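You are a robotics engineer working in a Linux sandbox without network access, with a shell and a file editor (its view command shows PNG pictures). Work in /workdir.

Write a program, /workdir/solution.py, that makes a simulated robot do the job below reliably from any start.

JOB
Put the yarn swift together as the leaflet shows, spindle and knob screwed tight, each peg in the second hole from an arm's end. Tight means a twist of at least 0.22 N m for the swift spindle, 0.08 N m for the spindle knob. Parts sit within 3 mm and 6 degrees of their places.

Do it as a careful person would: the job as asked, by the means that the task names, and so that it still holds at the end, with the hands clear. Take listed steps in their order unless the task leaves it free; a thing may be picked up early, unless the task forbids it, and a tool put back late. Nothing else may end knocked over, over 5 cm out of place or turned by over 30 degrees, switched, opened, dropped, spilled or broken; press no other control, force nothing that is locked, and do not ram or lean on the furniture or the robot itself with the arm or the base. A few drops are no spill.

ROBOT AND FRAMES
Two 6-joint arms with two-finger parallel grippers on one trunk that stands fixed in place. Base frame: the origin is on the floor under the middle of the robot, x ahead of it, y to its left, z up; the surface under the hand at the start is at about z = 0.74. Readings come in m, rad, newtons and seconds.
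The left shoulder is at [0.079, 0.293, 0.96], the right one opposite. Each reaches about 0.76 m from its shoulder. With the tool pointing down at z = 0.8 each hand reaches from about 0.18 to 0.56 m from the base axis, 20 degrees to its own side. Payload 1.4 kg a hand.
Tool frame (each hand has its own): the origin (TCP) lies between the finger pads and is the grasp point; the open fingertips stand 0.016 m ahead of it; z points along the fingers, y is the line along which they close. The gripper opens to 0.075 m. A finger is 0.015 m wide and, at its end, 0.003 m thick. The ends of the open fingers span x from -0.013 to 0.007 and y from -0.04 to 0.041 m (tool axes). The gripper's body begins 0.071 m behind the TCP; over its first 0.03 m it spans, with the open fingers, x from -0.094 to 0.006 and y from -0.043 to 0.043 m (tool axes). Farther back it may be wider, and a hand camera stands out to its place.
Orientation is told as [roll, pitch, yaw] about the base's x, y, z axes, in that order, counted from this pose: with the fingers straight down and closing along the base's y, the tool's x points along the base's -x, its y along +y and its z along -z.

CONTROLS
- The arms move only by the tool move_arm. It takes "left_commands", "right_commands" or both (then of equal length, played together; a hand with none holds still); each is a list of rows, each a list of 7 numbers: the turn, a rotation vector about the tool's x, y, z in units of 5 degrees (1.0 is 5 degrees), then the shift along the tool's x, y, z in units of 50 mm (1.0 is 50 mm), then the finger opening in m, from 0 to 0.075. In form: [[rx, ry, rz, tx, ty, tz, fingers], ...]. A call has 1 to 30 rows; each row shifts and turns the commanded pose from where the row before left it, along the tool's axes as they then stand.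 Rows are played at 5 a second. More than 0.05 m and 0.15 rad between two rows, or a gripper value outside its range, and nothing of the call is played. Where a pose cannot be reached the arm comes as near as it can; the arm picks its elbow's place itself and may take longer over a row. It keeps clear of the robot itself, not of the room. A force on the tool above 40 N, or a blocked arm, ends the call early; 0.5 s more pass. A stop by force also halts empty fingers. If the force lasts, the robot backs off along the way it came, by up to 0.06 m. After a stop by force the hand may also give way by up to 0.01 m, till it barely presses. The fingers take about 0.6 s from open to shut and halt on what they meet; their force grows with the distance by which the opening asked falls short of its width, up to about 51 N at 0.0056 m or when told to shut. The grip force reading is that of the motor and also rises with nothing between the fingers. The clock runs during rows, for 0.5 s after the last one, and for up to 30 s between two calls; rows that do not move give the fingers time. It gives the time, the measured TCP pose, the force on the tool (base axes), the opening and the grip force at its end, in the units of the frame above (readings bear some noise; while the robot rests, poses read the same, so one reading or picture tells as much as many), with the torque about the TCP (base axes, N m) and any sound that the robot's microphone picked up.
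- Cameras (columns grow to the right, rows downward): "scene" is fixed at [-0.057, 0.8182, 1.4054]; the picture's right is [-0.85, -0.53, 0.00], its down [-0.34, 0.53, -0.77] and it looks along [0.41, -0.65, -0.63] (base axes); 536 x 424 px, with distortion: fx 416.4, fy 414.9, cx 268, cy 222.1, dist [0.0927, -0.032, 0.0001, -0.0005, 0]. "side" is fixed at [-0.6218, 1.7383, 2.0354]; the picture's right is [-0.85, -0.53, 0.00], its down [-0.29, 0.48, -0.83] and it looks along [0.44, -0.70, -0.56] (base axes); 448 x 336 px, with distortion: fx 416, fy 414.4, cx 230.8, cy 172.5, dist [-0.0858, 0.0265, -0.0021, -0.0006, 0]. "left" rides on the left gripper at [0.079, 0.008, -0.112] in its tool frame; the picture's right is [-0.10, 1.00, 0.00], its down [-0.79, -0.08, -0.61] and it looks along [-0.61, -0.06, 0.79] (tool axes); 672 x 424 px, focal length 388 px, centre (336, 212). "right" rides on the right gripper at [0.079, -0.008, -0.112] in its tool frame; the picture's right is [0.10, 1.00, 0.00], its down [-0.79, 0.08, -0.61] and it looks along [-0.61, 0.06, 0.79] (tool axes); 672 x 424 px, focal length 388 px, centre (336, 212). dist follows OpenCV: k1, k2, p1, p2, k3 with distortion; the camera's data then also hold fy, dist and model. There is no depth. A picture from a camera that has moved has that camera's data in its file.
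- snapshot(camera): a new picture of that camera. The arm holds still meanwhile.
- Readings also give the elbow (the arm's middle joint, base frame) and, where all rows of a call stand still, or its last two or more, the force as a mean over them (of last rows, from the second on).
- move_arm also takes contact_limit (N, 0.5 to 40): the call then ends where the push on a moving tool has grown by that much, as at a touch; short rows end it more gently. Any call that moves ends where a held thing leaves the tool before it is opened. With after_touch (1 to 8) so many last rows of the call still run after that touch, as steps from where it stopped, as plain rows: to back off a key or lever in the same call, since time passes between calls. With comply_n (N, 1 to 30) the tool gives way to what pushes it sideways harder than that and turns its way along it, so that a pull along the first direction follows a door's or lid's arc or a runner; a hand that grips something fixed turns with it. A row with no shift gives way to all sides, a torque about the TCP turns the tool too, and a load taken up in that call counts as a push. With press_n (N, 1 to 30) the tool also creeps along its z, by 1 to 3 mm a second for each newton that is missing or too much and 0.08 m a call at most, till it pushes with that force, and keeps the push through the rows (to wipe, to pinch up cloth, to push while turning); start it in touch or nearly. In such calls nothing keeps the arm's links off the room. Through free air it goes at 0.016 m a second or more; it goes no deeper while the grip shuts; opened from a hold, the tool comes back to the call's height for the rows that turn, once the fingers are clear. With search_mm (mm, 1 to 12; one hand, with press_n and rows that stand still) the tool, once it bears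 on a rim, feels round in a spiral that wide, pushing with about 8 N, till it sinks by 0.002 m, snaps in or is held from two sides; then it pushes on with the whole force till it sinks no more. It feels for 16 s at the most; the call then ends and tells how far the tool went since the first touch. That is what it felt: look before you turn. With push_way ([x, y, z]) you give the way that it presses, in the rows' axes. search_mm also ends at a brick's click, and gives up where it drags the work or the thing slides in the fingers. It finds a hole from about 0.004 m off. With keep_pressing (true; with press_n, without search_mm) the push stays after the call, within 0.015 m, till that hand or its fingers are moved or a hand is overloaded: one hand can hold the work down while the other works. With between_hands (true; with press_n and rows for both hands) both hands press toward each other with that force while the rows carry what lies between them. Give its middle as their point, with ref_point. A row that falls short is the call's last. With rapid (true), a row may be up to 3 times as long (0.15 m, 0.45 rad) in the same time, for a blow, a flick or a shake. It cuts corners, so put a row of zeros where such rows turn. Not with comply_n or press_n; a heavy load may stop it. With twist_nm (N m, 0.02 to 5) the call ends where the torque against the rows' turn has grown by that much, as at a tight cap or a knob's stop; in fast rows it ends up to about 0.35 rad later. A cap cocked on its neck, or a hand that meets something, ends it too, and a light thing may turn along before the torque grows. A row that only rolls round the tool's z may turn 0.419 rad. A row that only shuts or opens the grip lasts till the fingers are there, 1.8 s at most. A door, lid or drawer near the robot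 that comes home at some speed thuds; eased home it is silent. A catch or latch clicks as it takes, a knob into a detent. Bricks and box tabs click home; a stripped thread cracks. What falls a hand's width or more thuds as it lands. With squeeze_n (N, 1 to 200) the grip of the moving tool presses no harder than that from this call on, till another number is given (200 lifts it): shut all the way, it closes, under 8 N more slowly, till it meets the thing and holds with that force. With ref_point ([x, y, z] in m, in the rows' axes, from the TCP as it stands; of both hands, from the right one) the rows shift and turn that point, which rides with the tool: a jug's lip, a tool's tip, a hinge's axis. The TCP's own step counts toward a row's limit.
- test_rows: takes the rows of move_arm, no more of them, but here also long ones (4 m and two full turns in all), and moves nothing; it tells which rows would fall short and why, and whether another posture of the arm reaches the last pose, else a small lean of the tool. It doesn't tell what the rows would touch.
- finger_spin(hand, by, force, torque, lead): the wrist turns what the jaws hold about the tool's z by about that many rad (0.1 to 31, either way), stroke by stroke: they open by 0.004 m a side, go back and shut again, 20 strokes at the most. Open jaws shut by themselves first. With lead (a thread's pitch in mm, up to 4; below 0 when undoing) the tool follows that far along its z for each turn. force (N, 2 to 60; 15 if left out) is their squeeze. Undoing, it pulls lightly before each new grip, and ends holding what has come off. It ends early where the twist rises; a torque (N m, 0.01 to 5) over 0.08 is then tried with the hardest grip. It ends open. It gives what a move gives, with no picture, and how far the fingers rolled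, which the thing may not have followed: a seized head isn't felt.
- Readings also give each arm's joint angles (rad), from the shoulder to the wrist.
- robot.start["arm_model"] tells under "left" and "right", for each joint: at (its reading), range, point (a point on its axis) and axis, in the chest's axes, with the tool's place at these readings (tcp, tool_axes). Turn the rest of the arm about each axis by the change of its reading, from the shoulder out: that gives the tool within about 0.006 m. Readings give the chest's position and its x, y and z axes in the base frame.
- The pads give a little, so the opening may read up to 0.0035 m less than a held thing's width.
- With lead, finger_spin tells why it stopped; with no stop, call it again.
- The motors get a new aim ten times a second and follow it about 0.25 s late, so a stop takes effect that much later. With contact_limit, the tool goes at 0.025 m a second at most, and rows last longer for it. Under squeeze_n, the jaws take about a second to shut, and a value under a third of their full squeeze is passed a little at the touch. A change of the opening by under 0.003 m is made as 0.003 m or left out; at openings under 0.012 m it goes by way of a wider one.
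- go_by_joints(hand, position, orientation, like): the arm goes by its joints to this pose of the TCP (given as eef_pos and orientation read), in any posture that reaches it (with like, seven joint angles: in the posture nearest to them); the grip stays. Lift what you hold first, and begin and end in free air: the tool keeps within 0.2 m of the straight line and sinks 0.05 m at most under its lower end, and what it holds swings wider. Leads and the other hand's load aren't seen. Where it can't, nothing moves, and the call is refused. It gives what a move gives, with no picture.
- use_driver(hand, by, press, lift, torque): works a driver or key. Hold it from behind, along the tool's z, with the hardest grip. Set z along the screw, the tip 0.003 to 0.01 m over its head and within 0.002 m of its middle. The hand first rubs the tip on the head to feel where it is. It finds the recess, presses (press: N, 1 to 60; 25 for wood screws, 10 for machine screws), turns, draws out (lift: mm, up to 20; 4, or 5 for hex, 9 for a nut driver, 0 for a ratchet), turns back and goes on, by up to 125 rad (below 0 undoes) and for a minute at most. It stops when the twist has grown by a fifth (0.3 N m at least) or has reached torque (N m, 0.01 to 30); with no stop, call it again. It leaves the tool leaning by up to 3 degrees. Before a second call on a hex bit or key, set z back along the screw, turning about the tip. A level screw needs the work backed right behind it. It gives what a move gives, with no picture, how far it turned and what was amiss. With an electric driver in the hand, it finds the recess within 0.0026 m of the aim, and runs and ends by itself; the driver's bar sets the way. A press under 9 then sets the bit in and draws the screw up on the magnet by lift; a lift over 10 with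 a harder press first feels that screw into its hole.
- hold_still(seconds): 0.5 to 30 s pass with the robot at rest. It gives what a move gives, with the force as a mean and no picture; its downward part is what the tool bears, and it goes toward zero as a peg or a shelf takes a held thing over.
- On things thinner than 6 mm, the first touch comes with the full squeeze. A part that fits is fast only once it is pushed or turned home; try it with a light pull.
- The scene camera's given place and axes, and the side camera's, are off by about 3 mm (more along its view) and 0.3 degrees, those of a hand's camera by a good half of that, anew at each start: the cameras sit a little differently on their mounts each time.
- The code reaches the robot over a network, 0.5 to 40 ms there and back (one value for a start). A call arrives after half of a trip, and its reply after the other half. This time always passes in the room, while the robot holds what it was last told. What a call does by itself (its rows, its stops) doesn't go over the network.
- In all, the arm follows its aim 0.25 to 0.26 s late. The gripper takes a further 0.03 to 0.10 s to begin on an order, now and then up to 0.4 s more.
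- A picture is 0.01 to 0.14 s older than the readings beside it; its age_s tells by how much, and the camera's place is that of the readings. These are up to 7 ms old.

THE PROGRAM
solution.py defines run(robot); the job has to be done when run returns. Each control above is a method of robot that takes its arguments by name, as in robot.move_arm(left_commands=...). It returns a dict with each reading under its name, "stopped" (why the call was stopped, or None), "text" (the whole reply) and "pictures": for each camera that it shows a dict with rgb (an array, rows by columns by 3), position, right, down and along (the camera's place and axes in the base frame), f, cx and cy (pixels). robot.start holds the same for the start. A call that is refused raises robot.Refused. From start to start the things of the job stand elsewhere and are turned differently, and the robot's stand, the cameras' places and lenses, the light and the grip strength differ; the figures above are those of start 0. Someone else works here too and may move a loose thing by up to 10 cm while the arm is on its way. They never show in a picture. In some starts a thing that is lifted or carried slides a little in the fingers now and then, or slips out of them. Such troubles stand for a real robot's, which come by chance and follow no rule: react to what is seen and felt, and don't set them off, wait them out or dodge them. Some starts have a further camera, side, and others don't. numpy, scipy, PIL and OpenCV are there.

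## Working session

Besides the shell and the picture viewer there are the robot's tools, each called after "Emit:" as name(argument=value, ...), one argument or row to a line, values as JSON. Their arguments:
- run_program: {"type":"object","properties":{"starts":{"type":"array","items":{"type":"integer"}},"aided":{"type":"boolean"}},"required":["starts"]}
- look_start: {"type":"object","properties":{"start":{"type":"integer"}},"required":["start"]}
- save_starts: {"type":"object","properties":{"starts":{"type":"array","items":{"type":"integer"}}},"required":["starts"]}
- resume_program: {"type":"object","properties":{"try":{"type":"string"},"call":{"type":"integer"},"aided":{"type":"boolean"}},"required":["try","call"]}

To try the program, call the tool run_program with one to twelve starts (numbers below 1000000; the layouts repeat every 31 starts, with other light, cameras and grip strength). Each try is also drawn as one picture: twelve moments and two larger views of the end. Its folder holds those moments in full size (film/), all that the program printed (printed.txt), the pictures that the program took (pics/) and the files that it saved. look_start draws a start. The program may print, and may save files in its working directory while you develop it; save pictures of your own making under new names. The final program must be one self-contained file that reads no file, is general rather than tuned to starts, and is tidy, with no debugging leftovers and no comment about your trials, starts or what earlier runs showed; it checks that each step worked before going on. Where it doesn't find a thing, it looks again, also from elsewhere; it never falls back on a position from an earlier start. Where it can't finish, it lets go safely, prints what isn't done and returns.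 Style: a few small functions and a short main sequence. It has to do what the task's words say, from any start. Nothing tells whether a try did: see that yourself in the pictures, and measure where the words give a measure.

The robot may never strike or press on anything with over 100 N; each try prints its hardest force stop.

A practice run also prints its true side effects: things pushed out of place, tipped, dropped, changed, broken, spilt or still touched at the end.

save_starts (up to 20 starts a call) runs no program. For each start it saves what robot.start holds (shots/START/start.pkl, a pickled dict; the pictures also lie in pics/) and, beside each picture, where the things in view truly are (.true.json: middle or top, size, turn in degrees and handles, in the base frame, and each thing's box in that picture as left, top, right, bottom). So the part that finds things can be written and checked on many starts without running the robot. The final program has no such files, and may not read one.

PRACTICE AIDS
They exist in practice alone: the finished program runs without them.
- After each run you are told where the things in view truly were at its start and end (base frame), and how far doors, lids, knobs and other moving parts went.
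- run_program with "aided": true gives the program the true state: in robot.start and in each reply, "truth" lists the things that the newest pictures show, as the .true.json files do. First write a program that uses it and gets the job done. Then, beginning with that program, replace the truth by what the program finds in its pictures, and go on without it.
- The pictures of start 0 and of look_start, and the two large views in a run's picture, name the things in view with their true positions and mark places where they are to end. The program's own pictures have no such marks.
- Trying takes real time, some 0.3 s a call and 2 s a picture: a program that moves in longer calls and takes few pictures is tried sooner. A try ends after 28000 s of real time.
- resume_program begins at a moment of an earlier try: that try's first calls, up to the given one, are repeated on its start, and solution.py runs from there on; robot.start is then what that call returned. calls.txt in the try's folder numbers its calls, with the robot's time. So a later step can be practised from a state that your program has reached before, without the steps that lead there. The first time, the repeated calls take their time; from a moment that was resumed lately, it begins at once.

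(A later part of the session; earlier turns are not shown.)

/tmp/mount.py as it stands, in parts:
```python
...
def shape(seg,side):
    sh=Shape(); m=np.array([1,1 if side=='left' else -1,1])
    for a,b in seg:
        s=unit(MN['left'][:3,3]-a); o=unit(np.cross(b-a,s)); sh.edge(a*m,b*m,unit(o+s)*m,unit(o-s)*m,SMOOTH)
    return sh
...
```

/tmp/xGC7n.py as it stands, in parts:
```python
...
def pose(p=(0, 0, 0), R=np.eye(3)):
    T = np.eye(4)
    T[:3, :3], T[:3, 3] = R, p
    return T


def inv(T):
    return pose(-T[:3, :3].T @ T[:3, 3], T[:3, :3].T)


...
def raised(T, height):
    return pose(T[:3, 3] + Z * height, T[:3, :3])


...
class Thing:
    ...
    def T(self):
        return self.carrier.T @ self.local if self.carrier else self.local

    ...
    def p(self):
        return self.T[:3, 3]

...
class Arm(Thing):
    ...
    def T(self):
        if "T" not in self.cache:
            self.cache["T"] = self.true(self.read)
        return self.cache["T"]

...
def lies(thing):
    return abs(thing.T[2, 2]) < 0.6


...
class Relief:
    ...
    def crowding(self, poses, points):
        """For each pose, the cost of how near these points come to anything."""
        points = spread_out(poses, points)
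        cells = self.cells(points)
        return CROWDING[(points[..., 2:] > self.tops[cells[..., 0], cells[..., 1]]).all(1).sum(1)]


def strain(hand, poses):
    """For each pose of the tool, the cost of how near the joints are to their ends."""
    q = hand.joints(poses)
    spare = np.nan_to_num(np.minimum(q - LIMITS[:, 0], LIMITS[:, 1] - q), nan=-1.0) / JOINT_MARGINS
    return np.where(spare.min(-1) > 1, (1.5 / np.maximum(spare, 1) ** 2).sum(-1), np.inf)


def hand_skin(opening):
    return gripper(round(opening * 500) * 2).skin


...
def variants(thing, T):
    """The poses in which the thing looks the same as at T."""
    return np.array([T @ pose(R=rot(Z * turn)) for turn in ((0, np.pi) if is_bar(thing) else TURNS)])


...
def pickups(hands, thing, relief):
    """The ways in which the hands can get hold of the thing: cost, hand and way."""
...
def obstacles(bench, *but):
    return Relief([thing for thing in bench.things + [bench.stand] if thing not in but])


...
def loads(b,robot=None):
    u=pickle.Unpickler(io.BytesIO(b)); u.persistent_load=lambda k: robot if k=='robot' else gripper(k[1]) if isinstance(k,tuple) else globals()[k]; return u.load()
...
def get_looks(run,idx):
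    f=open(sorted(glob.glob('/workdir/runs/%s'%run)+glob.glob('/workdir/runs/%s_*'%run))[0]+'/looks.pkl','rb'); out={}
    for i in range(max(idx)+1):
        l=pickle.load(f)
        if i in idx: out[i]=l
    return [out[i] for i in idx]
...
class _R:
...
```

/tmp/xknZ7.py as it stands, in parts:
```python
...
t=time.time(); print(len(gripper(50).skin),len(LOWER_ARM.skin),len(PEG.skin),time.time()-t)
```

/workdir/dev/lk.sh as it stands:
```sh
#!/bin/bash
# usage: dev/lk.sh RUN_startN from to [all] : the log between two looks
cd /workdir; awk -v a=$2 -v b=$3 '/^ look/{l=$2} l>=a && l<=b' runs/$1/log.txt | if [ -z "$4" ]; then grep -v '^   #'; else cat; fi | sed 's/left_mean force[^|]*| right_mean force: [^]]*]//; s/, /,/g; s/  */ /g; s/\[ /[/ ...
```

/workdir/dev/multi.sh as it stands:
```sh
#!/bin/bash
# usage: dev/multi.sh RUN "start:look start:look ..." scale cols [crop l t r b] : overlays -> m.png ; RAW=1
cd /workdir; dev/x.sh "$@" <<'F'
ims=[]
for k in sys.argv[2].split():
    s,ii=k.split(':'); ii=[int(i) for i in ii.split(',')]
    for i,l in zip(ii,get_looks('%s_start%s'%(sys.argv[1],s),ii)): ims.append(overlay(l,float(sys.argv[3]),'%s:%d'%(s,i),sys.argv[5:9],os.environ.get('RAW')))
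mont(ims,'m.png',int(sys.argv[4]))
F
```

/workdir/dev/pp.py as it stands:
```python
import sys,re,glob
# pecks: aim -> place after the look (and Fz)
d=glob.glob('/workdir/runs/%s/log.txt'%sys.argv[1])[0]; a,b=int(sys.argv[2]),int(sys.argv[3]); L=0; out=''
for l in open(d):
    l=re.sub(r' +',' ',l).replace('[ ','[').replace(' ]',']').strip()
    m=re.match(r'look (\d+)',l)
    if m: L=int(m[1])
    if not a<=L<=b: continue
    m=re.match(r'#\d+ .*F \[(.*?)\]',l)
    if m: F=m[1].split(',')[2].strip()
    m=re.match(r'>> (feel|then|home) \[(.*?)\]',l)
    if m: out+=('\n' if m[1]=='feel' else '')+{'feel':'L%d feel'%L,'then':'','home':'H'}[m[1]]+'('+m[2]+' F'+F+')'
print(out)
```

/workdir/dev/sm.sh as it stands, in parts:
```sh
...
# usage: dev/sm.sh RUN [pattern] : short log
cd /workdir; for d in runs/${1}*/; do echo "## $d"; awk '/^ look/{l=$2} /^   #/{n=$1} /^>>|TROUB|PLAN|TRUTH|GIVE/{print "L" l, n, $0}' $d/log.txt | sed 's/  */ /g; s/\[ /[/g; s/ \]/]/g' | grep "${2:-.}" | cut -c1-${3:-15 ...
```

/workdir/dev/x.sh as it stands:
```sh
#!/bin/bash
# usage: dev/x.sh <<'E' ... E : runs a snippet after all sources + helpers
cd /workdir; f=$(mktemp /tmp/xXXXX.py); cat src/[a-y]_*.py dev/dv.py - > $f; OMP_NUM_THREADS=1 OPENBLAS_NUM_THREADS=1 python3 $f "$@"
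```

```bash
cd /workdir; sed -i "s/L=0; out=''/L=0; out=''; F=''/; s/+' F'+F+')'/+')'/" dev/pp.py; for a in "1 45 93" "14 49 108" "6 86 131" "4 82 103" "4 107 147" "9 61 81" "4 64 79"; do set -- $a; echo "-- $a"; python3 dev/pp.py 023_start$1 $2 $3 | grep . | cut -c1-220; done
```

```text
-- 1 45 93
L47 feel(2.6 4.5 0.5)(0.5 -0.6 0.3)(0.7 1.8 0.3)(0.7 1.4 0.1)(0.4 -0.3 -0.)(0.4 -0.9 0.2)(-0.1 -0.1 0.2)(-0.8 -1.1 0.2)(-1.1 0.4 0.3)(0.5 0.7 0.1)(-1.3 -1.5 0.2)
L60 feel(0.7 6.2 0.)(0.9 0.5 -0.1)(-0.5 -2.1 0.)(-0. 1.2 0.1)(-0.5 -0.5 -0.)(1.3 1.8 -0.2)(-0.5 -0.6 0.)(0.9 1. -0.2)(-1.9 -1.3 0.)(1.5 1.7 -0.2)(1.7 -1.3 -2.6)
L73 feel(0.8 8.6 -0.1)(-3.2 2.7 -0.1)(-1.2 1. -0.1)(2.3 -1.3 -2.5)(-1. -0.1 -0.)(-1. 0.7 -0.1)(2.2 1.9 -0.2)(-1.1 -1. -0.2)(1.9 0.3 -0.3)(-2.3 -0.2 -0.)(1.6 1.1 -0.1)
L86 feel(0.7 6.4 -0.1)(-0.7 -0.2 -0.2)(-0.4 0.4 -0.3)(-0.2 1.2 -0.2)(0.2 0.1 -0.4)(0.9 -0.1 -0.3)(-0.3 -2.1 -0.1)
-- 14 49 108
L51 feel(1.2 4.2 1.2)(1.3 1.2 0.6)(0.8 -0.4 0.7)(0. 0.8 0.6)(0. 0.4 0.5)(-0.9 0.1 0.9)(-2.1 1. -0.2)(-1.2 -0.9 0.3)(-0.8 -1.2 0.4)(0.2 -1.3 0.4)(0.2 0. 0.1)
L64 feel(0.4 5.8 0.4)(0.7 1.1 0.4)(-2.2 0.5 -1.7)(0.9 -0.8 0.1)(0.8 -0.7 0.1)(2.8 -0.4 0.2)(0.6 1.2 0.3)(-2. 0.7 -1.6)(-1.5 0.8 -1.7)(1.8 -1.6 -0.1)(0.4 0.2 0.5)
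L77 feel(0.1 5.7 0.1)(2.9 -0.1 0.4)(2.9 1.5 0.2)(-2. 0.3 -0.4)(-2. 0.5 -1.3)(1.9 -1.4 0.1)(0.8 0.4 0.4)(-0.3 -1.6 0.3)(-2.6 -1.3 0.2)(1.4 -0.8 0.)(-0.4 3.1 0.3)
L90 feel(0.4 6.4 0.6)(1.4 1.3 0.5)(1.2 0.3 0.4)(-1.6 0.5 -2.8)(-0.3 0.2 -0.5)(1.2 -1.1 0.2)(-1.7 0.5 -2.8)(0.6 -1.4 0.3)(-1.7 0.4 -2.4)(2.3 -3. 0.5)(-1.5 0.6 -2.5)
L103 feel(1.1 5.7 0.5)(1.2 0.6 0.4)(-0.7 0.4 -2.4)(-1. 0.4 -3.7)H(0.9 -0.1 -38.4)
-- 6 86 131
L89 feel(1.3 7. -0.3)(1.5 0.8 -0.4)(-0.8 0.2 -0.2)(-0.1 0.3 0.4)(0.3 -0. -0.3)(0.9 -0.8 0.2)(-0.2 -0.9 1.6)(-1.6 0. -0.1)(0. 0.9 1.)(1.7 0.2 -0.9)(-1.5 1. 0.8)
L102 feel(1.7 6.8 -0.)(-0.6 0.5 -0.2)(0.6 0.6 -2.6)(-0.9 -1.4 0.1)(-2.8 -0.2 0.2)(2.5 -0.7 0.3)(1.5 -0.5 0.2)(-0.2 1.1 0.)(-0.3 0.6 0.1)(0.3 1.2 -1.7)(0.7 0.5 -2.2)
L115 feel(-0.3 6.3 -0.1)(-2.6 1.8 -0.2)(-1.4 0.6 -0.1)(1. -1.1 0.)(1.5 -0.6 0.1)(-2.2 0.1 -0.1)(1.9 -0.6 0.)(0.2 -0.7 0.)(2.7 0.4 0.2)(-2.1 0. 0.1)(-2.2 1. -0.)
L128 feel(0.7 6. -0.1)(0.6 0.5 -3.7)H(0. 0. -18.4)
-- 4 82 103
L85 feel(0.6 7.9 -0.9)(2.5 -0.6 0.1)(0.1 0.2 0.2)(0.1 -0.1 -0.7)(0.9 -1.4 0.4)(-0.3 -0.1 -0.9)(-0.8 0.3 -0.8)(-1.2 -0.2 0.3)(-0.3 0.1 -1.4)(0.8 0.6 -0.4)(-0.5 -0.3 -1.1)
L98 feel(1.9 7.1 -0.6)(0.1 1.4 -0.)(1.8 0.2 -0.1)(-0. 0.7 -3.1)H(0.1 0.3 -28.1)
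-- 4 107 147
L109 feel(0. 7.4 -0.2)(-0.7 1.4 -0.3)(-0.7 1.7 -0.2)(0.9 0.7 -0.5)(-0.9 0.7 -0.2)(-0.6 -0.6 -0.5)(0.9 -0.4 -1.)(-0.5 -1.3 -0.3)(0.8 0.1 -3.7)
L122 feel(-1.1 5.5 -0.1)(-0.2 0.8 -0.3)(1.5 1.3 -0.2)(0.5 -0.3 -0.8)(-0.4 -0.7 -0.1)(-0.8 -0. -0.1)(-0.1 0. -0.3)(0.3 -1.3 -0.2)(1.1 -0.5 -0.9)(-1. -0.7 0.2)(1.8 0.7 0.1)
L135 feel(3.6 7. 0.)(-2.5 2.6 -0.2)(-3.3 2. -0.2)(-1.6 0.8 -0.2)(0.1 1. -2.4)(-1.6 -0.3 0.2)(0.4 0.5 -2.4)(2.4 -0.6 0.1)(-1.5 -2. 0.2)(-2.1 -0.6 0.2)(-0.1 1.1 -3.3)H(-0.6 0.5 -19.)
-- 9 61 81
L64 feel(-0.3 7.5 0.4)(-0.2 1.5 -0.1)(-0. 0.1 -0.8)(0.3 -0.4 -1.9)(0.2 -0.3 -1.)(0.1 -0.4 -1.)(-0.3 -0.5 -0.5)(1.1 1.5 -0.3)(0.4 -0.6 -1.9)(0.1 1.1 -0.2)(-1.1 -0.7 -0.4)
L77 feel(-0.4 8.5 -0.)(1.1 1.7 -0.4)(0.4 -0.6 -3.6)H(0.4 0.3 -38.3)
-- 4 64 79
L67 feel(-4.5 9.4 0.2)(0.4 3.8 0.5)(0.6 1.2 0.8)(-0.2 -0.7 0.1)(0.5 -0.9 0.1)(-0. -1.2 0.4)(-0.3 -1.1 0.5)(0.7 -1.2 0.3)(0.5 -0.4 0.6)(-2.4 0.5 -4.2)H(-1.7 0.1 -34.1)H(-1.6 0.1 -37.6)
```

```bash
cd /workdir; python3 - <<'E'
import re,glob,collections
R=collections.defaultdict(list)
for d in sorted(glob.glob('runs/023*/log.txt')):
    s=d.split('start')[1].split('/')[0]; name=None; first=False; last=None
    for l in open(d):
        l=re.sub(r' +',' ',l).replace('[ ','[').replace(' ]',']').strip()
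        m=re.match(r'PLAN (?!relay)(.*) [\d.]+ (l|r)\w+ \[(.*)\]',l)
        if m: name=m[1]; pitch=m[3].split()[1]; side=m[2]; first=True; e=None
        m=re.match(r'>> feel \[(.*)\]',l)
        if m and first: e=[s+side,'p'+pitch,'z'+m[1].split()[2]]; R[name].append(e); first=False; got=False
        m=re.match(r'>> then \[(.*)\]',l)
        if m and e and not got and float(m[1].split()[2])<-1.4: e.append('(%s,%s)'%tuple(m[1].split()[:2])); got=True
for k,v in R.items(): print(k+':',' | '.join(' '.join(e) for e in v))
E
```

```text
spindle: 0l p0.15 z-0. (-1.4,-0.4) | 1l p-0.7 z0.5 (1.7,-1.3) | 10l p0.6 z3.2 (0.7,0.8) | 14r p-0.5 z1.1 (-1.6,-1.3) | 15l p0.45 z0.7 (0.4,0.5) | 4l p0.9 z0.9 (0.6,-0.8) | 6l p0.9 z1.6 (0.5,-0.) | 9l p0.9 z1.4 (0.2,0.4)
ring: 0l p0.45 z0.7 (-0.2,-0.3) | 10l p0. z-0.6 (-0.3,-0.4) | 14l p0.75 z1.2 (-2.2,0.5) | 15l p0.15 z0.8 (-0.3,-0.2) | 4r p0.9 z0.2 (-2.4,0.5) | 6l p0. z0.8 (-0.4,-0.4) | 9l p0.3 z0.4 (0.3,-0.4)
lower arm: 0l p0. z-0.5 (0.4,-0.3) | 10l p0.15 z-0.4 (0.7,0.5) | 14l p0.3 z-1.3 (-0.4,0.6) | 15l p0.3 z-0.8 (0.4,0.5) | 4l p0.15 z-0.9 (-0.,0.7) | 6l p0.3 z-0. (0.1,-0.1) | 9l p0.15 z-0.7 (0.4,0.5)
upper arm: 0l p0.45 z-1.5 (0.9,0.7) | 10l p0.6 z-0.6 (-1.2,-0.3) | 15l p0.15 z-0.7 (0.7,0.1) | 4l p0.45 z-0.2 (0.8,0.1) | 6l p0.3 z-0.3 (0.6,0.6) | 9l p0.3 z-0.5 (0.5,0.5)
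knob: 10l p0. z-1.2 (0.1,0.4) | 15l p0.3 z-0.4 (-0.1,0.) | 4l p0.3 z-0.9 (-0.5,0.1) | 6l p0.45 z0. (-0.7,0.4)
peg: 10r p0.3 z0.6 (-0.3,-0.3) | 10r p0.6 z-0.1 (-1.9,0.1) | 15l p0.45 z-0.4 (0.2,0.2) | 15l p0.6 z-0.9 (-0.8,-0.1) | 15l p0.6 z0.7 (1.1,-0.4) | 15l p0.6 z-1.3 (-0.1,-0.3) | 4r p0.45 z-1.3 (-1.1,-0.2) | 4l p0.75 z-1.8 (-2.4,-0.3) | 4l p0.9 z1.2 (-6.,-0.7) | 4l p0.9 z-0.2 (-1.4,-0.7) | 6r p0.15 z-0.3 (-0.1,-0.4) | 6r p0.45 z1.2 (-1.,-0.8) | 6r p0.75 z-6.5 (1.3,4.7) | 6r p0.9 z-0.2 (-1.3,-0.6)
```

```bash
cd /workdir; for s in 0 4 6 9 10 14 15; do echo "-- $s"; grep '>> twist\|>> spindle tight\|>> knob tight\|>> screw' runs/023_start$s/log.txt | sed 's/  */ /g; s/\[ /[/g' | awk '/>> screw/{printf "%s %s %.1f: ",$3,$4,$5; n=0} /twist/{n++; t[n]=$5; h[n]=$6} /tight/{printf "n=%d ",n; for(i=n-11;i<=n;i++) printf "%s ",t[i]; printf "h %s ",h[n]; m=0; for(i=1;i<n-8;i++) if(t[i]>m) m=t[i]; print "max before",m, $2,$7}' | cut -c1-200; done; grep '>> twist\|>> knob' runs/023_start15/log.txt | tail -78 | sed 's/  */ /g; s/\[ /[/g' | awk '/twist/{printf "%s/%s/%s ",$3,$5,$6} /knob/{print "\n" $3,$7,$(NF-7),$(NF-6),$(NF-5),$(NF-4)}' | cut -c1-330
```

```text
-- 0
left 0 3.7: n=51 0.1 0.04 0.05 0.07 0.06 0.08 0.09 0.12 0.07 0.35 0.32 0.44 h 0.9 max before 0.1 spindle 1.
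-- 4
left 0 3.9: n=44 0.02 0.07 0.04 0.11 0.02 0.09 0.19 0.12 0.31 0.38 0.42 0.49 h 1.0 max before 0.11 spindle 0.8]
left 0 3.9: n=48 0.0 0.04 0.03 0.04 0.04 0.07 0.08 0.14 0.15 0.16 0.16 0.28 h 0.9 max before 0.1 knob 0.9]
-- 6
left 0 3.7: n=51 0.02 0.07 0.06 0.04 0.03 0.04 0.08 0.2 0.21 0.31 0.33 0.53 h 0.9 max before 0.1 spindle 1.1]
left 0 3.7: n=44 0.03 0.06 0.05 0.05 0.04 0.06 0.08 0.12 0.18 0.18 0.17 0.28 h 1.0 max before 0.08 knob 1.2]
-- 9
left 0 3.9: n=51 0.06 0.05 0.05 0.09 0.12 0.09 0.11 0.03 0.07 0.3 0.42 0.52 h 0.8 max before 0.09 spindle 1.
-- 10
left 0 3.9: n=50 0.12 0.07 0.02 0.06 0.09 0.08 0.17 0.2 0.19 0.27 0.22 0.44 h 0.8 max before 0.12 spindle 0.9]
left 0 3.9: n=47 0.06 0.11 0.16 0.12 0.17 0.12 0.15 0.12 0.24 0.16 0.16 0.25 h 1.3 max before 0.2 knob 1.6]
-- 14
left 0 3.9: n=66 0.05 0.05 0.0 0.07 0.03 0.06 0.17 0.23 0.31 0.27 0.42 0.54 h 0.4 max before 0.1 spindle 0.5]
-- 15
left 0 3.7: n=55 0.06 0.02 0.05 0.06 0.06 0.04 0.04 0.16 0.24 0.36 0.37 0.44 h 0.8 max before 0.1 spindle 0.8]
left 0 3.9: n=44 0.04 0.04 0.06 -0.02 0.05 0.03 0.05 0.09 0.17 0.12 0.23 0.33 h 1.0 max before 0.08 knob 1.2]
2.24/0.06/1.3 2.38/0.02/1.3 2.52/0.05/1.2 2.66/0.05/1.2 2.8/0.09/1.2 2.94/0.06/1.1 3.08/0.04/1.1 3.22/0.04/1.1 3.36/0.05/1.1 3.5/0.05/1.0 3.64/0.04/1.0 3.78/0.02/1.0 0.14/0.06/1.0 0.28/0.02/1.0 0.42/0.05/0.9 0.56/0.06/0.9 0.7/0.06/0.9 0.84/0.04/0.9 0.98/0.04/0.8 1.12/0.16/0.8 1.16/0.24/0.8 1.2/0.36/0.8 1.24/0.37/0.8 1.28/0.44/0.
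left 7.3] [0.438, 0.281, 0.842] y-66
3.93/0.05/6.9 
turned 7. [0.438, 0.282, 0.841] y70
3.93/0.05/6.2 
turned 6.2] [0.439, 0.282, 0.84] y-154
3.93/0.06/5.4 
turned 5.4] [0.439, 0.283, 0.839] y-18
3.93/0.04/4.6 
turned 4.6] [0.44, 0.283, 0.839] y118
3.93/0.02/3.8 
turned 3.8] [0.44, 0.283, 0.838] y-105
3.93/0.07/3.0 
turned 3.1] 0.283, 0.837] y31 est-true
3.93/0.04/2.3 
turned 2.3] [0.441, 0.283, 0.836] y167
2.19/0.06/1.9 2.33/0.06/1.9 2.47/0.03/1.8 2.61/0.07/1.8 2.75/0.01/1.8 2.89/0.08/1.8 3.03/0.04/1.7 3.17/0.04/1.7 3.31/0.06/1.7 3.45/0.02/1.7 3.59/0.05/1.6 3.73/0.01/1.6 3.87/0.03/1.6 4.01/0.03/1.5 
turned 1.6] [0.441, 0.284, 0.835] y-63
0.14/0.04/1.6 0.28/0.04/1.6 0.42/0.04/1.6 0.56/0.08/1.5 0.7/0.02/1.5 0.84/0.03/1.5 0.98/0.06/1.4 1.12/0.06/1.4 1.26/0.03/1.4 1.4/0.04/1.4 1.54/0.04/1.3 1.68/0.04/1.3 1.82/0.04/1.3 1.96/0.06/1.2 2.1/-0.02/1.2 2.24/0.05/1.2 2.38/0.03/1.2 2.52/0.05/1.1 2.66/0.09/1.1 2.8/0.17/1.1 2.84/0.12/1.1 2.98/0.23/1.0 3.02/0.33/1.0 
tight 1.2] [0.441, 0.284, 0.835] y127
```

```bash
cd /workdir; sed -n '/checkpoint step8/,/checkpoint step9/p' runs/023_start10/log.txt | grep '>> twist\|>> knob' | sed 's/  */ /g; s/\[ /[/g' | awk '/twist/{printf "%s/%s/%s ",$3,$4,$5} /knob/{print "\n" $3,$7,$(NF-7),$(NF-6),$(NF-5),$(NF-4)}' | tail -7 | cut -c1-530; sed -n '/checkpoint step8/,/checkpoint step9/p' runs/023_start10/log.txt | grep '^   #' | tail -12 | sed 's/, /,/g' | cut -c1-130; dev/x.sh <<'E'
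for s,i in ((10,370),(15,102),(6,152),(4,172)):
    l=get_looks('023_start%d'%s,[i])[0]; print([t for t in l['truth'] if 'knob' in t['name']][0])
E
```

```text
turned 3.4] [0.416, 0.172, 0.838] y-167
0.04/-0.02/0.06 3.93/3.84/0.15 3.97/3.89/0.12 
turned 2.6] [0.416, 0.173, 0.837] y43
3.55/3.45/0.2 3.59/3.49/0.09 3.73/3.63/0.16 3.77/3.67/0.11 3.91/3.82/0.1 4.05/3.96/0.17 4.09/4.01/0.08 
turned 1.9] [0.417, 0.174, 0.837] y-105
0.14/0.07/0.02 0.28/0.22/0.02 0.42/0.34/0.03 0.56/0.48/0.03 0.7/0.62/0.07 0.84/0.75/0.03 0.98/0.89/0.09 1.12/1.02/0.03 1.26/1.17/0.08 1.4/1.31/0.06 1.54/1.45/0.04 1.68/1.58/0.11 1.82/1.72/0.12 1.96/1.86/0.06 2.1/2.0/0.11 2.24/2.14/0.16 2.28/2.18/0.12 2.42/2.32/0.17 2.46/2.36/0.12 2.6/2.5/0.15 2.64/2.53/0.12 2.78/2.68/0.24 2.82/2.72/0.16 2.86/2.76/0.16 2.9/2.79/0.25 
tight 1.6] [0.419, 0.176, 0.836] y97
   #920 1249.2s l 1r {'rapid': True} [0.417,0.1745,0.8377] F [0.2,-2.1,4.8] M [0.11,0.05,0.12] g 0.0293 56 
   #921 1250.0s l 1r {'rapid': True} [0.4175,0.1754,0.8377] F [-1.7,-1.4,5.3] M [0.35,-0.24,0.17] g 0.0293 55 
   #922 1250.8s l 1r {'rapid': True} [0.4177,0.1757,0.8377] F [0.9,-1.9,5.9] M [0.33,0.08,0.12] g 0.0293 56 
   #923 1251.5s l 1r {'rapid': True} [0.4179,0.1755,0.8378] F [-1.4,-1.6,4.0] M [0.2,-0.13,0.15] g 0.0293 55 
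   #924 1252.3s l 1r {'rapid': True} [0.4179,0.1755,0.8376] F [-0.5,-1.3,7.2] M [0.14,0.0,0.12] g 0.0293 55 
   #925 1253.0s l 1r {'rapid': True} [0.4184,0.1755,0.8381] F [0.2,-3.7,6.0] M [0.21,0.23,0.24] g 0.0293 56 
   #926 1253.8s l 1r {'rapid': True} [0.4185,0.1746,0.8384] F [1.0,-2.2,5.4] M [0.09,0.09,0.16] g 0.0293 55 
   #927 1254.5s l 1r {'rapid': True} [0.4189,0.1758,0.8381] F [0.4,-2.9,7.1] M [0.27,0.14,0.16] g 0.0293 55 
   #928 1255.3s l 1r {'rapid': True} [0.4191,0.176,0.8381] F [-1.1,-1.2,6.3] M [0.2,0.22,0.25] g 0.0293 55 
   #929 1256.1s l 1r  [0.4188,0.1762,0.8383] F [-3.3,1.1,2.1] M [0.01,0.22,-0.15] g 0.0293 55 
   #930 1257.4s l 1r  [0.4158,0.1805,0.8382] F [-0.4,0.0,4.4] M [-0.01,0.09,0.04] g 0.0502 0 
   #931 1258.7s l 4r  [0.4189,0.1837,0.8702] F [-2.5,0.6,-0.7] M [-0.03,0.02,0.0] g 0.0505 0 
{'name': 'spindle knob', 'centre': [0.419, 0.176, 0.836], 'size': [0.031, 0.031, 0.023], 'yaw': 97.0, 'tilt': 0, 'foot_top_z': [0.825, 0.848]}
{'name': 'spindle knob', 'centre': [0.441, 0.284, 0.835], 'size': [0.031, 0.031, 0.023], 'yaw': 127.0, 'tilt': 0, 'foot_top_z': [0.823, 0.846]}
{'name': 'spindle knob', 'centre': [0.404, 0.107, 0.835], 'size': [0.031, 0.031, 0.023], 'yaw': 83.0, 'tilt': 0, 'foot_top_z': [0.823, 0.846]}
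{'name': 'spindle knob', 'centre': [0.433, 0.244, 0.835], 'size': [0.031, 0.031, 0.023], 'yaw': 132.0, 'tilt': 0, 'foot_top_z': [0.823, 0.846]}
```

```bash
cd /workdir; dev/x.sh <<'E'
for s,name in ((0,'knob'),(9,'knob'),(2,'knob'),(7,'spindle'),(12,'spindle')):
    f=sorted(glob.glob('runs/023_start%d/cp_trouble*'%s),key=lambda f:int(f.split('_')[-1][:-4]))[-1]
    B,n,_=loads(open(f,'rb').read(),_R()); t=B.parts[name]; rel=obstacles(B,t)
    print(s,t.p.round(4),t.T[:3,2].round(2),lies(t),t.carrier and t.carrier.name)
    if t.carrier: 
        print('   in hand',t.local[:3,3].round(4),t.local[:3,2].round(2))
        goal=B.parts['lower foot'].T@pose(Z*.045); poses=variants(t,goal)@inv(t.local); h=t.carrier
        print('   site',goal[:3,3].round(3),h.name,strain(h,poses).round(1),rel.crowding(poses,hand_skin(.046)).round(1))
    else:
        op=pickups(B.hands,t,rel); print('  ',len(op),rel.crowding(raised(t.T,0.04)[None],t.shape.skin))
E
grep -h 'knob' runs/023_start2/log.txt | head -8 | cut -c1-150; grep PLAN runs/023_start7/log.txt runs/023_start12/log.txt | grep spindle | cut -c1-170
```

```text
0 [0.53 0.02 0.75] [-0.98 -0.18 -0.05] True None
   13 [0.]
9 [0.51 0.21 0.75] [-0.89  0.45 -0.03] True None
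   15 [0.]
2 [0.44 0.09 0.76] [-0.53  0.85 -0.07] True None
   96 [0.]
7 [ 0.47 -0.1   0.93] [ 0.96 -0.27 -0.06] True right
   in hand [-0.01 -0.    0.  ] [-0.95  0.    0.31]
   site [0.4  0.12 0.8 ] right [inf inf inf inf inf inf inf inf inf inf inf inf inf inf inf inf inf inf inf inf inf inf inf inf] [inf inf inf inf inf inf inf inf inf inf inf inf inf inf inf inf inf inf inf inf inf inf inf inf]
12 [0.48 0.09 0.93] [ 0.22 -0.97 -0.11] True left
   in hand [-0.01  0.    0.  ] [-0.95  0.    0.31]
   site [0.4  0.16 0.8 ] left [inf inf inf inf inf inf inf inf inf inf inf inf inf inf inf inf inf inf inf inf inf inf inf inf] [inf inf inf inf inf inf inf inf inf inf inf inf inf inf inf inf inf inf inf inf inf inf inf inf]
   found knob [0.435, 0.087, 0.755] lying
 look 1 right block(-0,2,0|0.2) peg(1,-0,2|1.1) peg(-0,-1,3|0.5) Lfoot(-1,-1,-2|0.6) peg(1,-1,2|0.8) peg(0,-1,2|0.3) knob(1,-2,-0|3.3)
 look 2 right Lfoot(1,0,1|0.4) knob! ring(2,0,1|0.4) spindle(0,-0,-0|1.5) knob!
 look 3 left block(-11,-5,4|1.2) Lfoot peg knob! peg. knob!
 look 4 left Lfoot(-1,-1,-2|0.4) Larm! spindle(-0,-0,0|0.7) knob block Larm!
    truth knob [0.442, 0.089, 0.751] y-119 est y-83 est-true [-2.7 -1.   4.2]
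PLAN relay knob inf None
TROUBLE lay_foot the knob can't be cleared away
runs/023_start7/log.txt:PLAN spindle inf None None
runs/023_start7/log.txt:PLAN relay spindle 4.4 ('right', array([ 0.  ,  0.3 , -0.01,  0.03,  0.  ]), array([ 0.48, -0.04]))
runs/023_start12/log.txt:PLAN spindle inf None None
runs/023_start12/log.txt:PLAN relay spindle 5.0 ('left', array([ 0.  , -0.  , -0.01,  0.03,  0.2 ]), array([0.46, 0.47]))
runs/023_start12/log.txt:PLAN spindle 7.4 right [ 3.14  0.5   0.03  0.01 -0.2 ]
runs/023_start12/log.txt:PLAN relay spindle 3.7 ('left', array([ 0.  ,  0.3 , -0.01,  0.03,  0.  ]), array([0.39, 0.43]))
```

```bash
cd /workdir; W=170 dev/lk.sh 023_start14 119 122 all | cut -c1-170 | tail -22; echo; W=150 dev/lk.sh 023_start10 389 393 all | tail -24; dev/multi.sh 023 "14:120,121 10:390,391,392 10:82" 0.7 3
```

```text
PLAN upper arm 4.8 left [0. 0.3 0.04 0.03 -0.18]
 #351 493.5s l 17r [0.1979,-0.1483,0.8363] F [0.8,0.1,0.8] M [0.04,0.04,0.0] g 0.0455 0 
 look 120 left Uarm(0,-0,-1|0.3) block peg peg peg
 #353 494.6s l 3r [0.1982,-0.148,0.8358] F [0.2,0.1,0.2] M [0.02,0.02,0.03] g 0.0455 0 left hand out of reach,approached as far as the arm can: row 1 (row 1: the arm woul
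 look 121 left Uarm block peg peg peg
 #355 496.1s l 3r [0.1964,-0.1518,0.8425] F [0.3,-0.6,-0.5] M [-0.03,0.03,0.02] g 0.0455 0 left hand out of reach,approached as far as the arm can: row 3 (row 3: the arm 
 #356 496.8s l go_by_joints {'position': [0.1964,-0.1518,0.8425],'orientation': [-0.122,-0.438,-1.56],'like': [1.216,0.677,0.0,1.484,0.606,1.312,-0.321]} [0.1968,-0.1517,
TROUBLE mount the left arm was stopped: it fell short
== checkpoint trouble_356 call 356 t 497
 #357 498.0s l 1r [0.1969,-0.1517,0.8427] F [-0.3,-0.1,-0.4] M [0.01,0.01,0.01] g 0.0595 0 
 #358 499.4s l 4r [0.1965,-0.1492,0.8779] F [-0.3,0.5,-0.1] M [-0.02,0.0,-0.01] g 0.0595 0 
PLAN upper arm 4.6 left [0. 0.3 0.04 0.03 -0.18]
 #359 500.5s l 4r [0.1977,-0.151,0.8772] F [0.7,-2.6,0.8] M [0.02,0.01,0.03] g 0.0444 0 left hand out of reach,approached as far as the arm can: row 2 (row 2: the arm wou
 look 122 left Uarm block peg peg peg
 #361 502.3s l 5r [0.1965,-0.1536,0.8408] F [0.5,0.4,0.0] M [0.06,0.0,0.07] g 0.0444 0 left hand out of reach,approached as far as the arm can: row 5 (row 5: the arm woul
 #362 503.0s l go_by_joints {'position': [0.1965,-0.1536,0.8408],'orientation': [-0.122,-0.438,-1.559],'like': [1.216,0.686,0.0,1.477,0.604,1.311,-0.319]} [0.1971,-0.1535
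TROUBLE mount the left arm was stopped: it fell short
== checkpoint trouble_362 call 362 t 503
 #363 503.9s l 1r [0.1971,-0.1534,0.8409] F [0.2,0.2,1.0] M [0.0,0.01,0.0] g 0.0584 0 
 #364 505.3s l 4r [0.1968,-0.1512,0.8761] F [0.3,-0.9,-0.5] M [0.0,0.0,0.0] g 0.0584 0 
PLAN upper arm 4.6 left [0. 0.3 0.04 0.03 -0.18]
 #365 506.7s l 4r [0.1984,-0.1501,0.8485] F [0.1,-0.1,-0.2] M [0.02,-0.03,0.02] g 0.0444 0 left hand out of reach,approached as far as the arm can: row 3 (row 3: the arm 

 #986 1345.4s l 2r [0.4709,-0.197,0.8535] F [3.4,-4.5,-0.4] M [0.02,0.03,0.04] g 0.0353 0 
 #987 1346.6s l 1r [0.4932,-0.1941,0.8522] F [-1.1,0.7,-1.4] M [0.01,-0.02,0.01] g 0.0000 39 
TROUBLE set_peg the fingers have not closed on the peg
== checkpoint trouble_987 call 987 t 1347
 #988 1347.9s l 1r [0.4951,-0.1952,0.8537] F [-1.1,0.6,-0.2] M [-0.01,0.01,-0.01] g 0.0141 0 left hand out of reach,approached as far as the arm can: 
 #989 1348.7s l 4r [0.4944,-0.1935,0.853] F [-0.8,-0.6,-0.1] M [0.01,-0.04,-0.05] g 0.0141 0 left hand out of reach,approached as far as the arm can: 
>> peg 1.8 0
PLAN peg 1.8 left [5.24 0.75 0. 0.02 0.]
 #990 1351.0s l 7r [0.4664,-0.1934,0.8669] F [-0.7,0.9,1.6] M [0.0,0.04,0.05] g 0.0357 0 
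 look 392 left peg! block(3,2,0|1.0) peg peg!
TROUBLE set_peg the peg is not where it was
== checkpoint trouble_991 call 991 t 1351
 #992 1352.2s l 1r [0.4907,-0.2151,0.866] F [-0.5,-1.4,1.8] M [-0.03,0.12,0.02] g 0.0498 0 
 #993 1353.6s l 4r [0.5117,-0.2267,0.8705] F [0.1,-1.2,0.7] M [-0.04,-0.01,0.01] g 0.0498 0 
 #994 1360.7s l 30r [0.4291,0.5184,0.8882] F [2.9,1.2,-0.1] M [0.06,-0.03,0.05] g 0.0498 0 
 #995 1362.8s l 8r [0.1531,0.5493,0.8808] F [-0.3,0.9,0.6] M [0.01,-0.02,0.02] g 0.0498 0 
 #996 1363.6s l go_by_joints {'position': [0.1531,0.5493,0.8808],'orientation': [-0.014,-0.126,1.168],'like': [-1.218,0.105,0.0,2.105,0.808,1.55,-0.04
TROUBLE set_peg the left arm was stopped: it fell short
== checkpoint trouble_996 call 996 t 1364
 #997 1364.5s l 1r [0.1535,0.5492,0.8807] F [0.5,0.6,0.0] M [0.02,-0.02,0.01] g 0.0638 0 
 #998 1365.9s l 4r [0.1526,0.5471,0.9183] F [0.9,-0.9,-0.4] M [0.01,-0.01,0.01] g 0.0638 0 
 #999 1372.3s r 28r [0.4023,-0.2803,0.912] F [-0.5,-0.5,0.1] M [0.0,0.01,0.01] g 0.0749 0 
 look 393 right block! peg! Lfoot(-1,2,1|0.1) Larm. Ufoot. block! peg!
 #1001 1375.0s r 6r [0.3767,-0.3419,0.9287] F [-0.2,0.0,-0.7] M [0.0,-0.01,0.05] g 0.0749 0 
```

View /workdir/m.png

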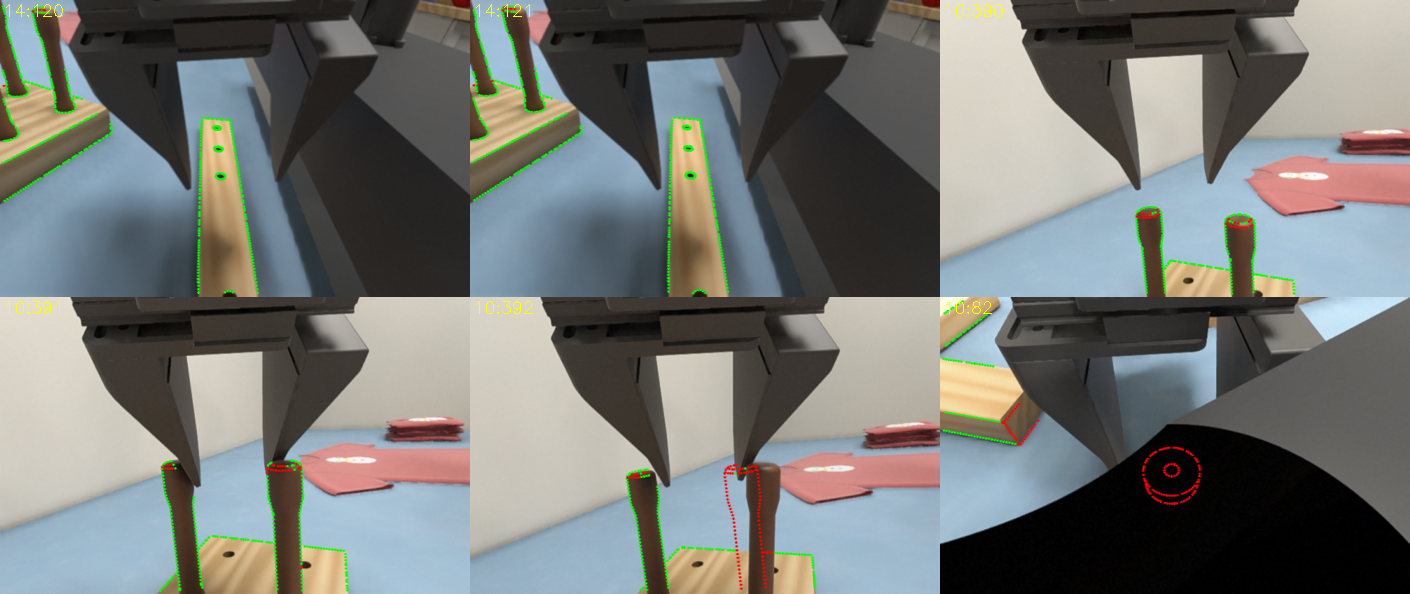

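```bash
cd /workdir; grep -h -o 'out of reach.*' runs/023_start*/log.txt | sed 's/row [0-9]*/row N/g; s/[0-9.]\+/#/g' | cut -c1-230 | sort | uniq -c | sort -rn | head -8; grep -c 'out of reach' runs/023_start*/log.txt | sed 's/runs.023_//; s/.log.txt//' | tr '\n' ' '; echo; W=130 dev/lk.sh 023_start10 389 391 all | grep -A9 PLAN | head -10; W=130 dev/lk.sh 023_start10 80 83 all | grep -A8 PLAN | head -9; grep '#996' runs/023_start10/log.txt | cut -c1-60; grep '#995' runs/023_start10/log.txt | cut -c100-400
```

```text
     20 out of reach, approached as far as the arm can: row N (row N: the arm would meet the robot's body; short by # m and # rad)
      2 out of reach, approached as far as the arm can: row N (row N: the arm is stretched; short by # m and # rad)
start0:2 start1:0 start10:2 start12:0 start14:18 start15:0 start17:0 start2:0 start4:0 start6:0 start7:0 start9:0 
PLAN peg 2.1 left [5.24 0.75 0. 0.02 0.]
 #978 1331.6s r 30r [0.1999,-0.5482,0.9566] F [0.3,-2.4,0.1] M [-0.03,0.01,-0.01] g 0.0285 0 
 #979 1332.6s r 2r [0.1695,-0.5477,0.9493] F [1.2,0.1,1.5] M [0.01,0.01,-0.01] g 0.0285 0 
 #980 1339.9s l 30r [0.5014,-0.1257,0.9308] F [-3.1,2.3,0.1] M [0.0,0.04,0.02] g 0.0353 0 
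 #981 1341.2s l 4r [0.4701,-0.1756,0.8965] F [0.2,-0.1,0.7] M [0.04,0.03,0.02] g 0.0353 0 
 look 390 left peg(-2,-1,-2|0.2) peg block
 #983 1342.9s l 4r [0.4708,-0.1984,0.8624] F [-2.9,3.7,0.9] M [-0.08,0.02,0.03] g 0.0353 0 
 look 391 left peg block peg
 #985 1344.4s l 2r [0.4718,-0.1986,0.8509] F [-1.7,2.0,1.3] M [0.01,0.01,0.05] g 0.0353 0 
 #986 1345.4s l 2r [0.4709,-0.197,0.8535] F [3.4,-4.5,-0.4] M [0.02,0.03,0.04] g 0.0353 0 
PLAN ring 1.4 left [5.76 0. 0. 0.03 0.]
 #256 421.2s l 17r [0.2178,0.0169,0.8125] F [0.2,0.1,0.7] M [0.02,0.01,0.01] g 0.0502 0 
 look 81 left Ufoot(0,1,1|0.1) Uarm(-2,-1,0|0.2) ring(-2,6,-0|1.7) Lfoot(-0,-1,-2|0.3)
 #258 422.6s l 3r [0.2161,0.0223,0.7634] F [-1.1,0.1,0.9] M [0.03,0.05,0.0] g 0.0502 0 
 look 82 left ring! Ufoot(0,1,1|0.1) Lfoot ring.
 #260 423.7s l 1r [0.2164,0.0255,0.7587] F [-0.3,0.2,0.5] M [0.05,-0.02,0.04] g 0.0502 0 
 #261 424.4s l 1r [0.2171,0.0238,0.7585] F [-0.6,0.5,0.2] M [-0.02,0.01,0.03] g 0.0502 0 
 #262 425.7s l 1r [0.2174,0.0234,0.7582] F [-0.5,-0.1,0.4] M [-0.01,0.01,-0.01] g 0.0000 42 
TROUBLE mount the fingers have not closed on the ring
   #996 1363.6s l go_by_joints {'position': [0.1531, 0.5493,
```

```bash
cd /workdir; W=120 dev/lk.sh 023_start15 163 181 | grep -v checkpoint | cut -c1-110 | head -32; echo; W=130 dev/lk.sh 023_start9 0 12 | grep -v 'truth\|twins' | cut -c1-70 | tr '\n' ';' | sed 's/([^)]*)//g'; echo; W=130 dev/lk.sh 023_start12 0 13 | grep -v 'truth\|twins' | sed 's/([^)]*)//g' | cut -c1-70 | tr '\n' ';' ; dev/multi.sh 023 "9:32,33,36 4:117,118 15:166" 0.7 3
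```

```text
 look 163 left Larm Uarm Ufoot Lfoot block spindle peg(1,0,1|0.7) ring. peg knob peg peg
>> peg left off [0.2 0.1 1.2] tilt [-0.2 0.3] true [0.311,0.335,0.857] y-98 est-true [1.4 3. -0.7]
 look 164 left Larm Ufoot Uarm Lfoot block peg spindle. peg peg ring. knob peg
>> square 0.087 {'lower arm': True,'upper foot': True,'upper arm': True,'lower foot': True,'block': True,'peg'
>> turn 0.09 0.09 upper arm left [0. 0.45 0.07 0.03 0.]
 look 165 left Uarm block peg Lfoot Larm knob
 look 166 left Uarm Larm block Lfoot knob peg spindle. ring. Ufoot.
 look 167 left Uarm(0,1,1|3.6) block peg Lfoot(0,0,0|0.8) knob Larm.
>> lower arm turned off [0.8 -0.5 62.2] tilt [0.1 -0.3] yaw -4.6 true [0.441,0.284,0.814] y69 est-true [1.9 3.
>> turn 0.08 0.08 upper arm left [0. 0.6 0.07 0.03 0.]
 look 168 left Uarm block peg Lfoot Larm knob
 look 169 left Uarm Larm block Lfoot. knob peg spindle. ring.
 look 170 left Uarm(1,-1,-0|2.8) peg block Lfoot. knob Larm
>> lower arm turned off [0.6 -0.3 61.8] tilt [0.2 -0.5] yaw -3.2 true [0.441,0.284,0.814] y69 est-true [1.2 4.
>> turn 0.06 0.06 upper arm left [0. 0.6 0.07 0.03 0.]
 look 171 left Uarm(1,1,0|0.4) peg block Lfoot(0,0,0|0.7) knob Larm
 look 172 left Uarm Larm knob block Lfoot. peg spindle. ring.
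 look 173 left Uarm(0,-0,0|2.2) peg block Lfoot. knob Larm.
>> lower arm turned off [0.7 -0.4 61.7] tilt [0.3 -0.3] yaw -2.6 true [0.441,0.284,0.814] y70 est-true [1.8 3.
>> turn 0.04 0.04 upper arm left [0. 0.6 0.07 0.03 0.]
 look 174 left Uarm peg block Lfoot knob Larm
 look 175 left Uarm Larm block Lfoot. knob peg spindle. ring.
 look 176 left Uarm(0,-1,0|1.6) peg block Lfoot. knob Larm.
>> lower arm turned off [0.6 -0.3 61.9] tilt [0.5 -0.3] yaw -2.2 true [0.441,0.284,0.814] y70 est-true [1.8 3.
 look 177 left Larm(-1,1,-0|0.4) Ufoot(-0,-0,0|0.9) Uarm Lfoot block(1,0,0|0.1) peg(-1,-0,0|0.2) spindle. peg 
>> square 0.056 {'lower arm': True,'upper foot': True,'upper arm': True,'lower foot': True,'block': True,'peg'
>> turn 0.06 0.06 upper arm left [0. 0.6 0.07 0.03 0.]
 look 178 left Uarm peg block(-1,-0,-0|0.1) Lfoot knob Larm
 look 179 left Uarm Larm block Lfoot. knob peg spindle. ring.
 look 180 left Uarm(1,0,0|2.0) peg block Lfoot. knob Larm.
>> lower arm turned off [0.7 -0.2 61.8] tilt [0.5 -0.2] yaw -1.5 true [0.441,0.284,0.814] y71 est-true [1.9 4.
 look 181 left Larm(-0,1,0|0.2) Ufoot(-0,0,0|0.8) Uarm Lfoot block(1,0,-0|0.1) peg spindle. peg ring. knob peg

 found leaflet [0.605,0.325,0.74] ; found block [0.49,-0.025,0.755] ; found lower arm [0.261,0.011,0.748] ; found lower foot [0.393,0.269,0.752] ; found upper foot [0.447,0.55,0.752] ; look 0 left Lfoot block Ufoot peg peg peg p; found knob [0.506,0.21,0.756] lying; found spindle [0.474,0.131,0.757] lying; look 1 right block Larm peg peg peg. peg.; found ring [0.342,-0.109,0.745] ; look 2 left ring spindle; found block [0.491,-0.024,0.755] ; look 3 left block Lfoot peg peg peg peg knob; found spindle [0.474,0.132,0.757] lying; look 4 left Larm! block ring peg spindle peg. Larm!; look 5 left Lfoot Larm knob block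; look 6 right Larm ring block; look 7 right Larm! block Lfoot peg peg Ufoot ; look 8 left Lfoot Larm block spindle peg pe; look 9 right Larm block ring Lfoot peg peg peg.; look 10 left Lfoot Ufoot; found upper arm [0.275,0.562,0.748] ; look 11 left Lfoot Ufoot Larm block peg knob spindle peg; look 12 left Larm block peg peg ring peg peg;== checkpoint survey call 29 t 88;>> site 2.6 925 [0.38 0.3] 0;PLAN lower foot 0.6 left [0. 0.15 0. 0.04 0.];
 found leaflet [0.608,0.104,0.74] ; found block [0.498,-0.144,0.755] ; found lower arm [0.24,0.399,0.748] ; found upper arm [0.318,-0.155,0.748] ; found lower foot [0.411,0.131,0.752] ; found upper foot [0.406,0.43,0.752] ; look 0 left Lfoot Ufoot Larm block; found knob [0.476,-0.007,0.756] lying; look 1 right Uarm block peg peg.; look 2 right Uarm Lfoot Ufoot knob.; found block [0.494,-0.144,0.755] ; look 3 right Uarm Lfoot block knob Larm peg; look 4 right Lfoot Larm Ufoot; found ring [0.466,0.213,0.745] ; look 5 right Uarm block; look 6 right Lfoot block Uarm peg peg peg! Larm peg knob ring peg!; look 7 left Lfoot Larm block ring Ufoot knob; look 8 right Uarm block peg peg peg Lfoot peg Larm; look 9 left Ufoot Larm; look 10 right Lfoot block peg knob ring peg; look 11 left Lfoot block knob ring; found spindle [0.54,0.073,0.757] lying; look 12 left Lfoot Uarm spindle ring knob block Ufoot.; look 13 left Larm Ufoot Uarm;== checkpoint survey call 32 t 108;>> site 4.0 1034 [0.39 0.16] 15;PLAN relay ring 0.7 ,array);
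```

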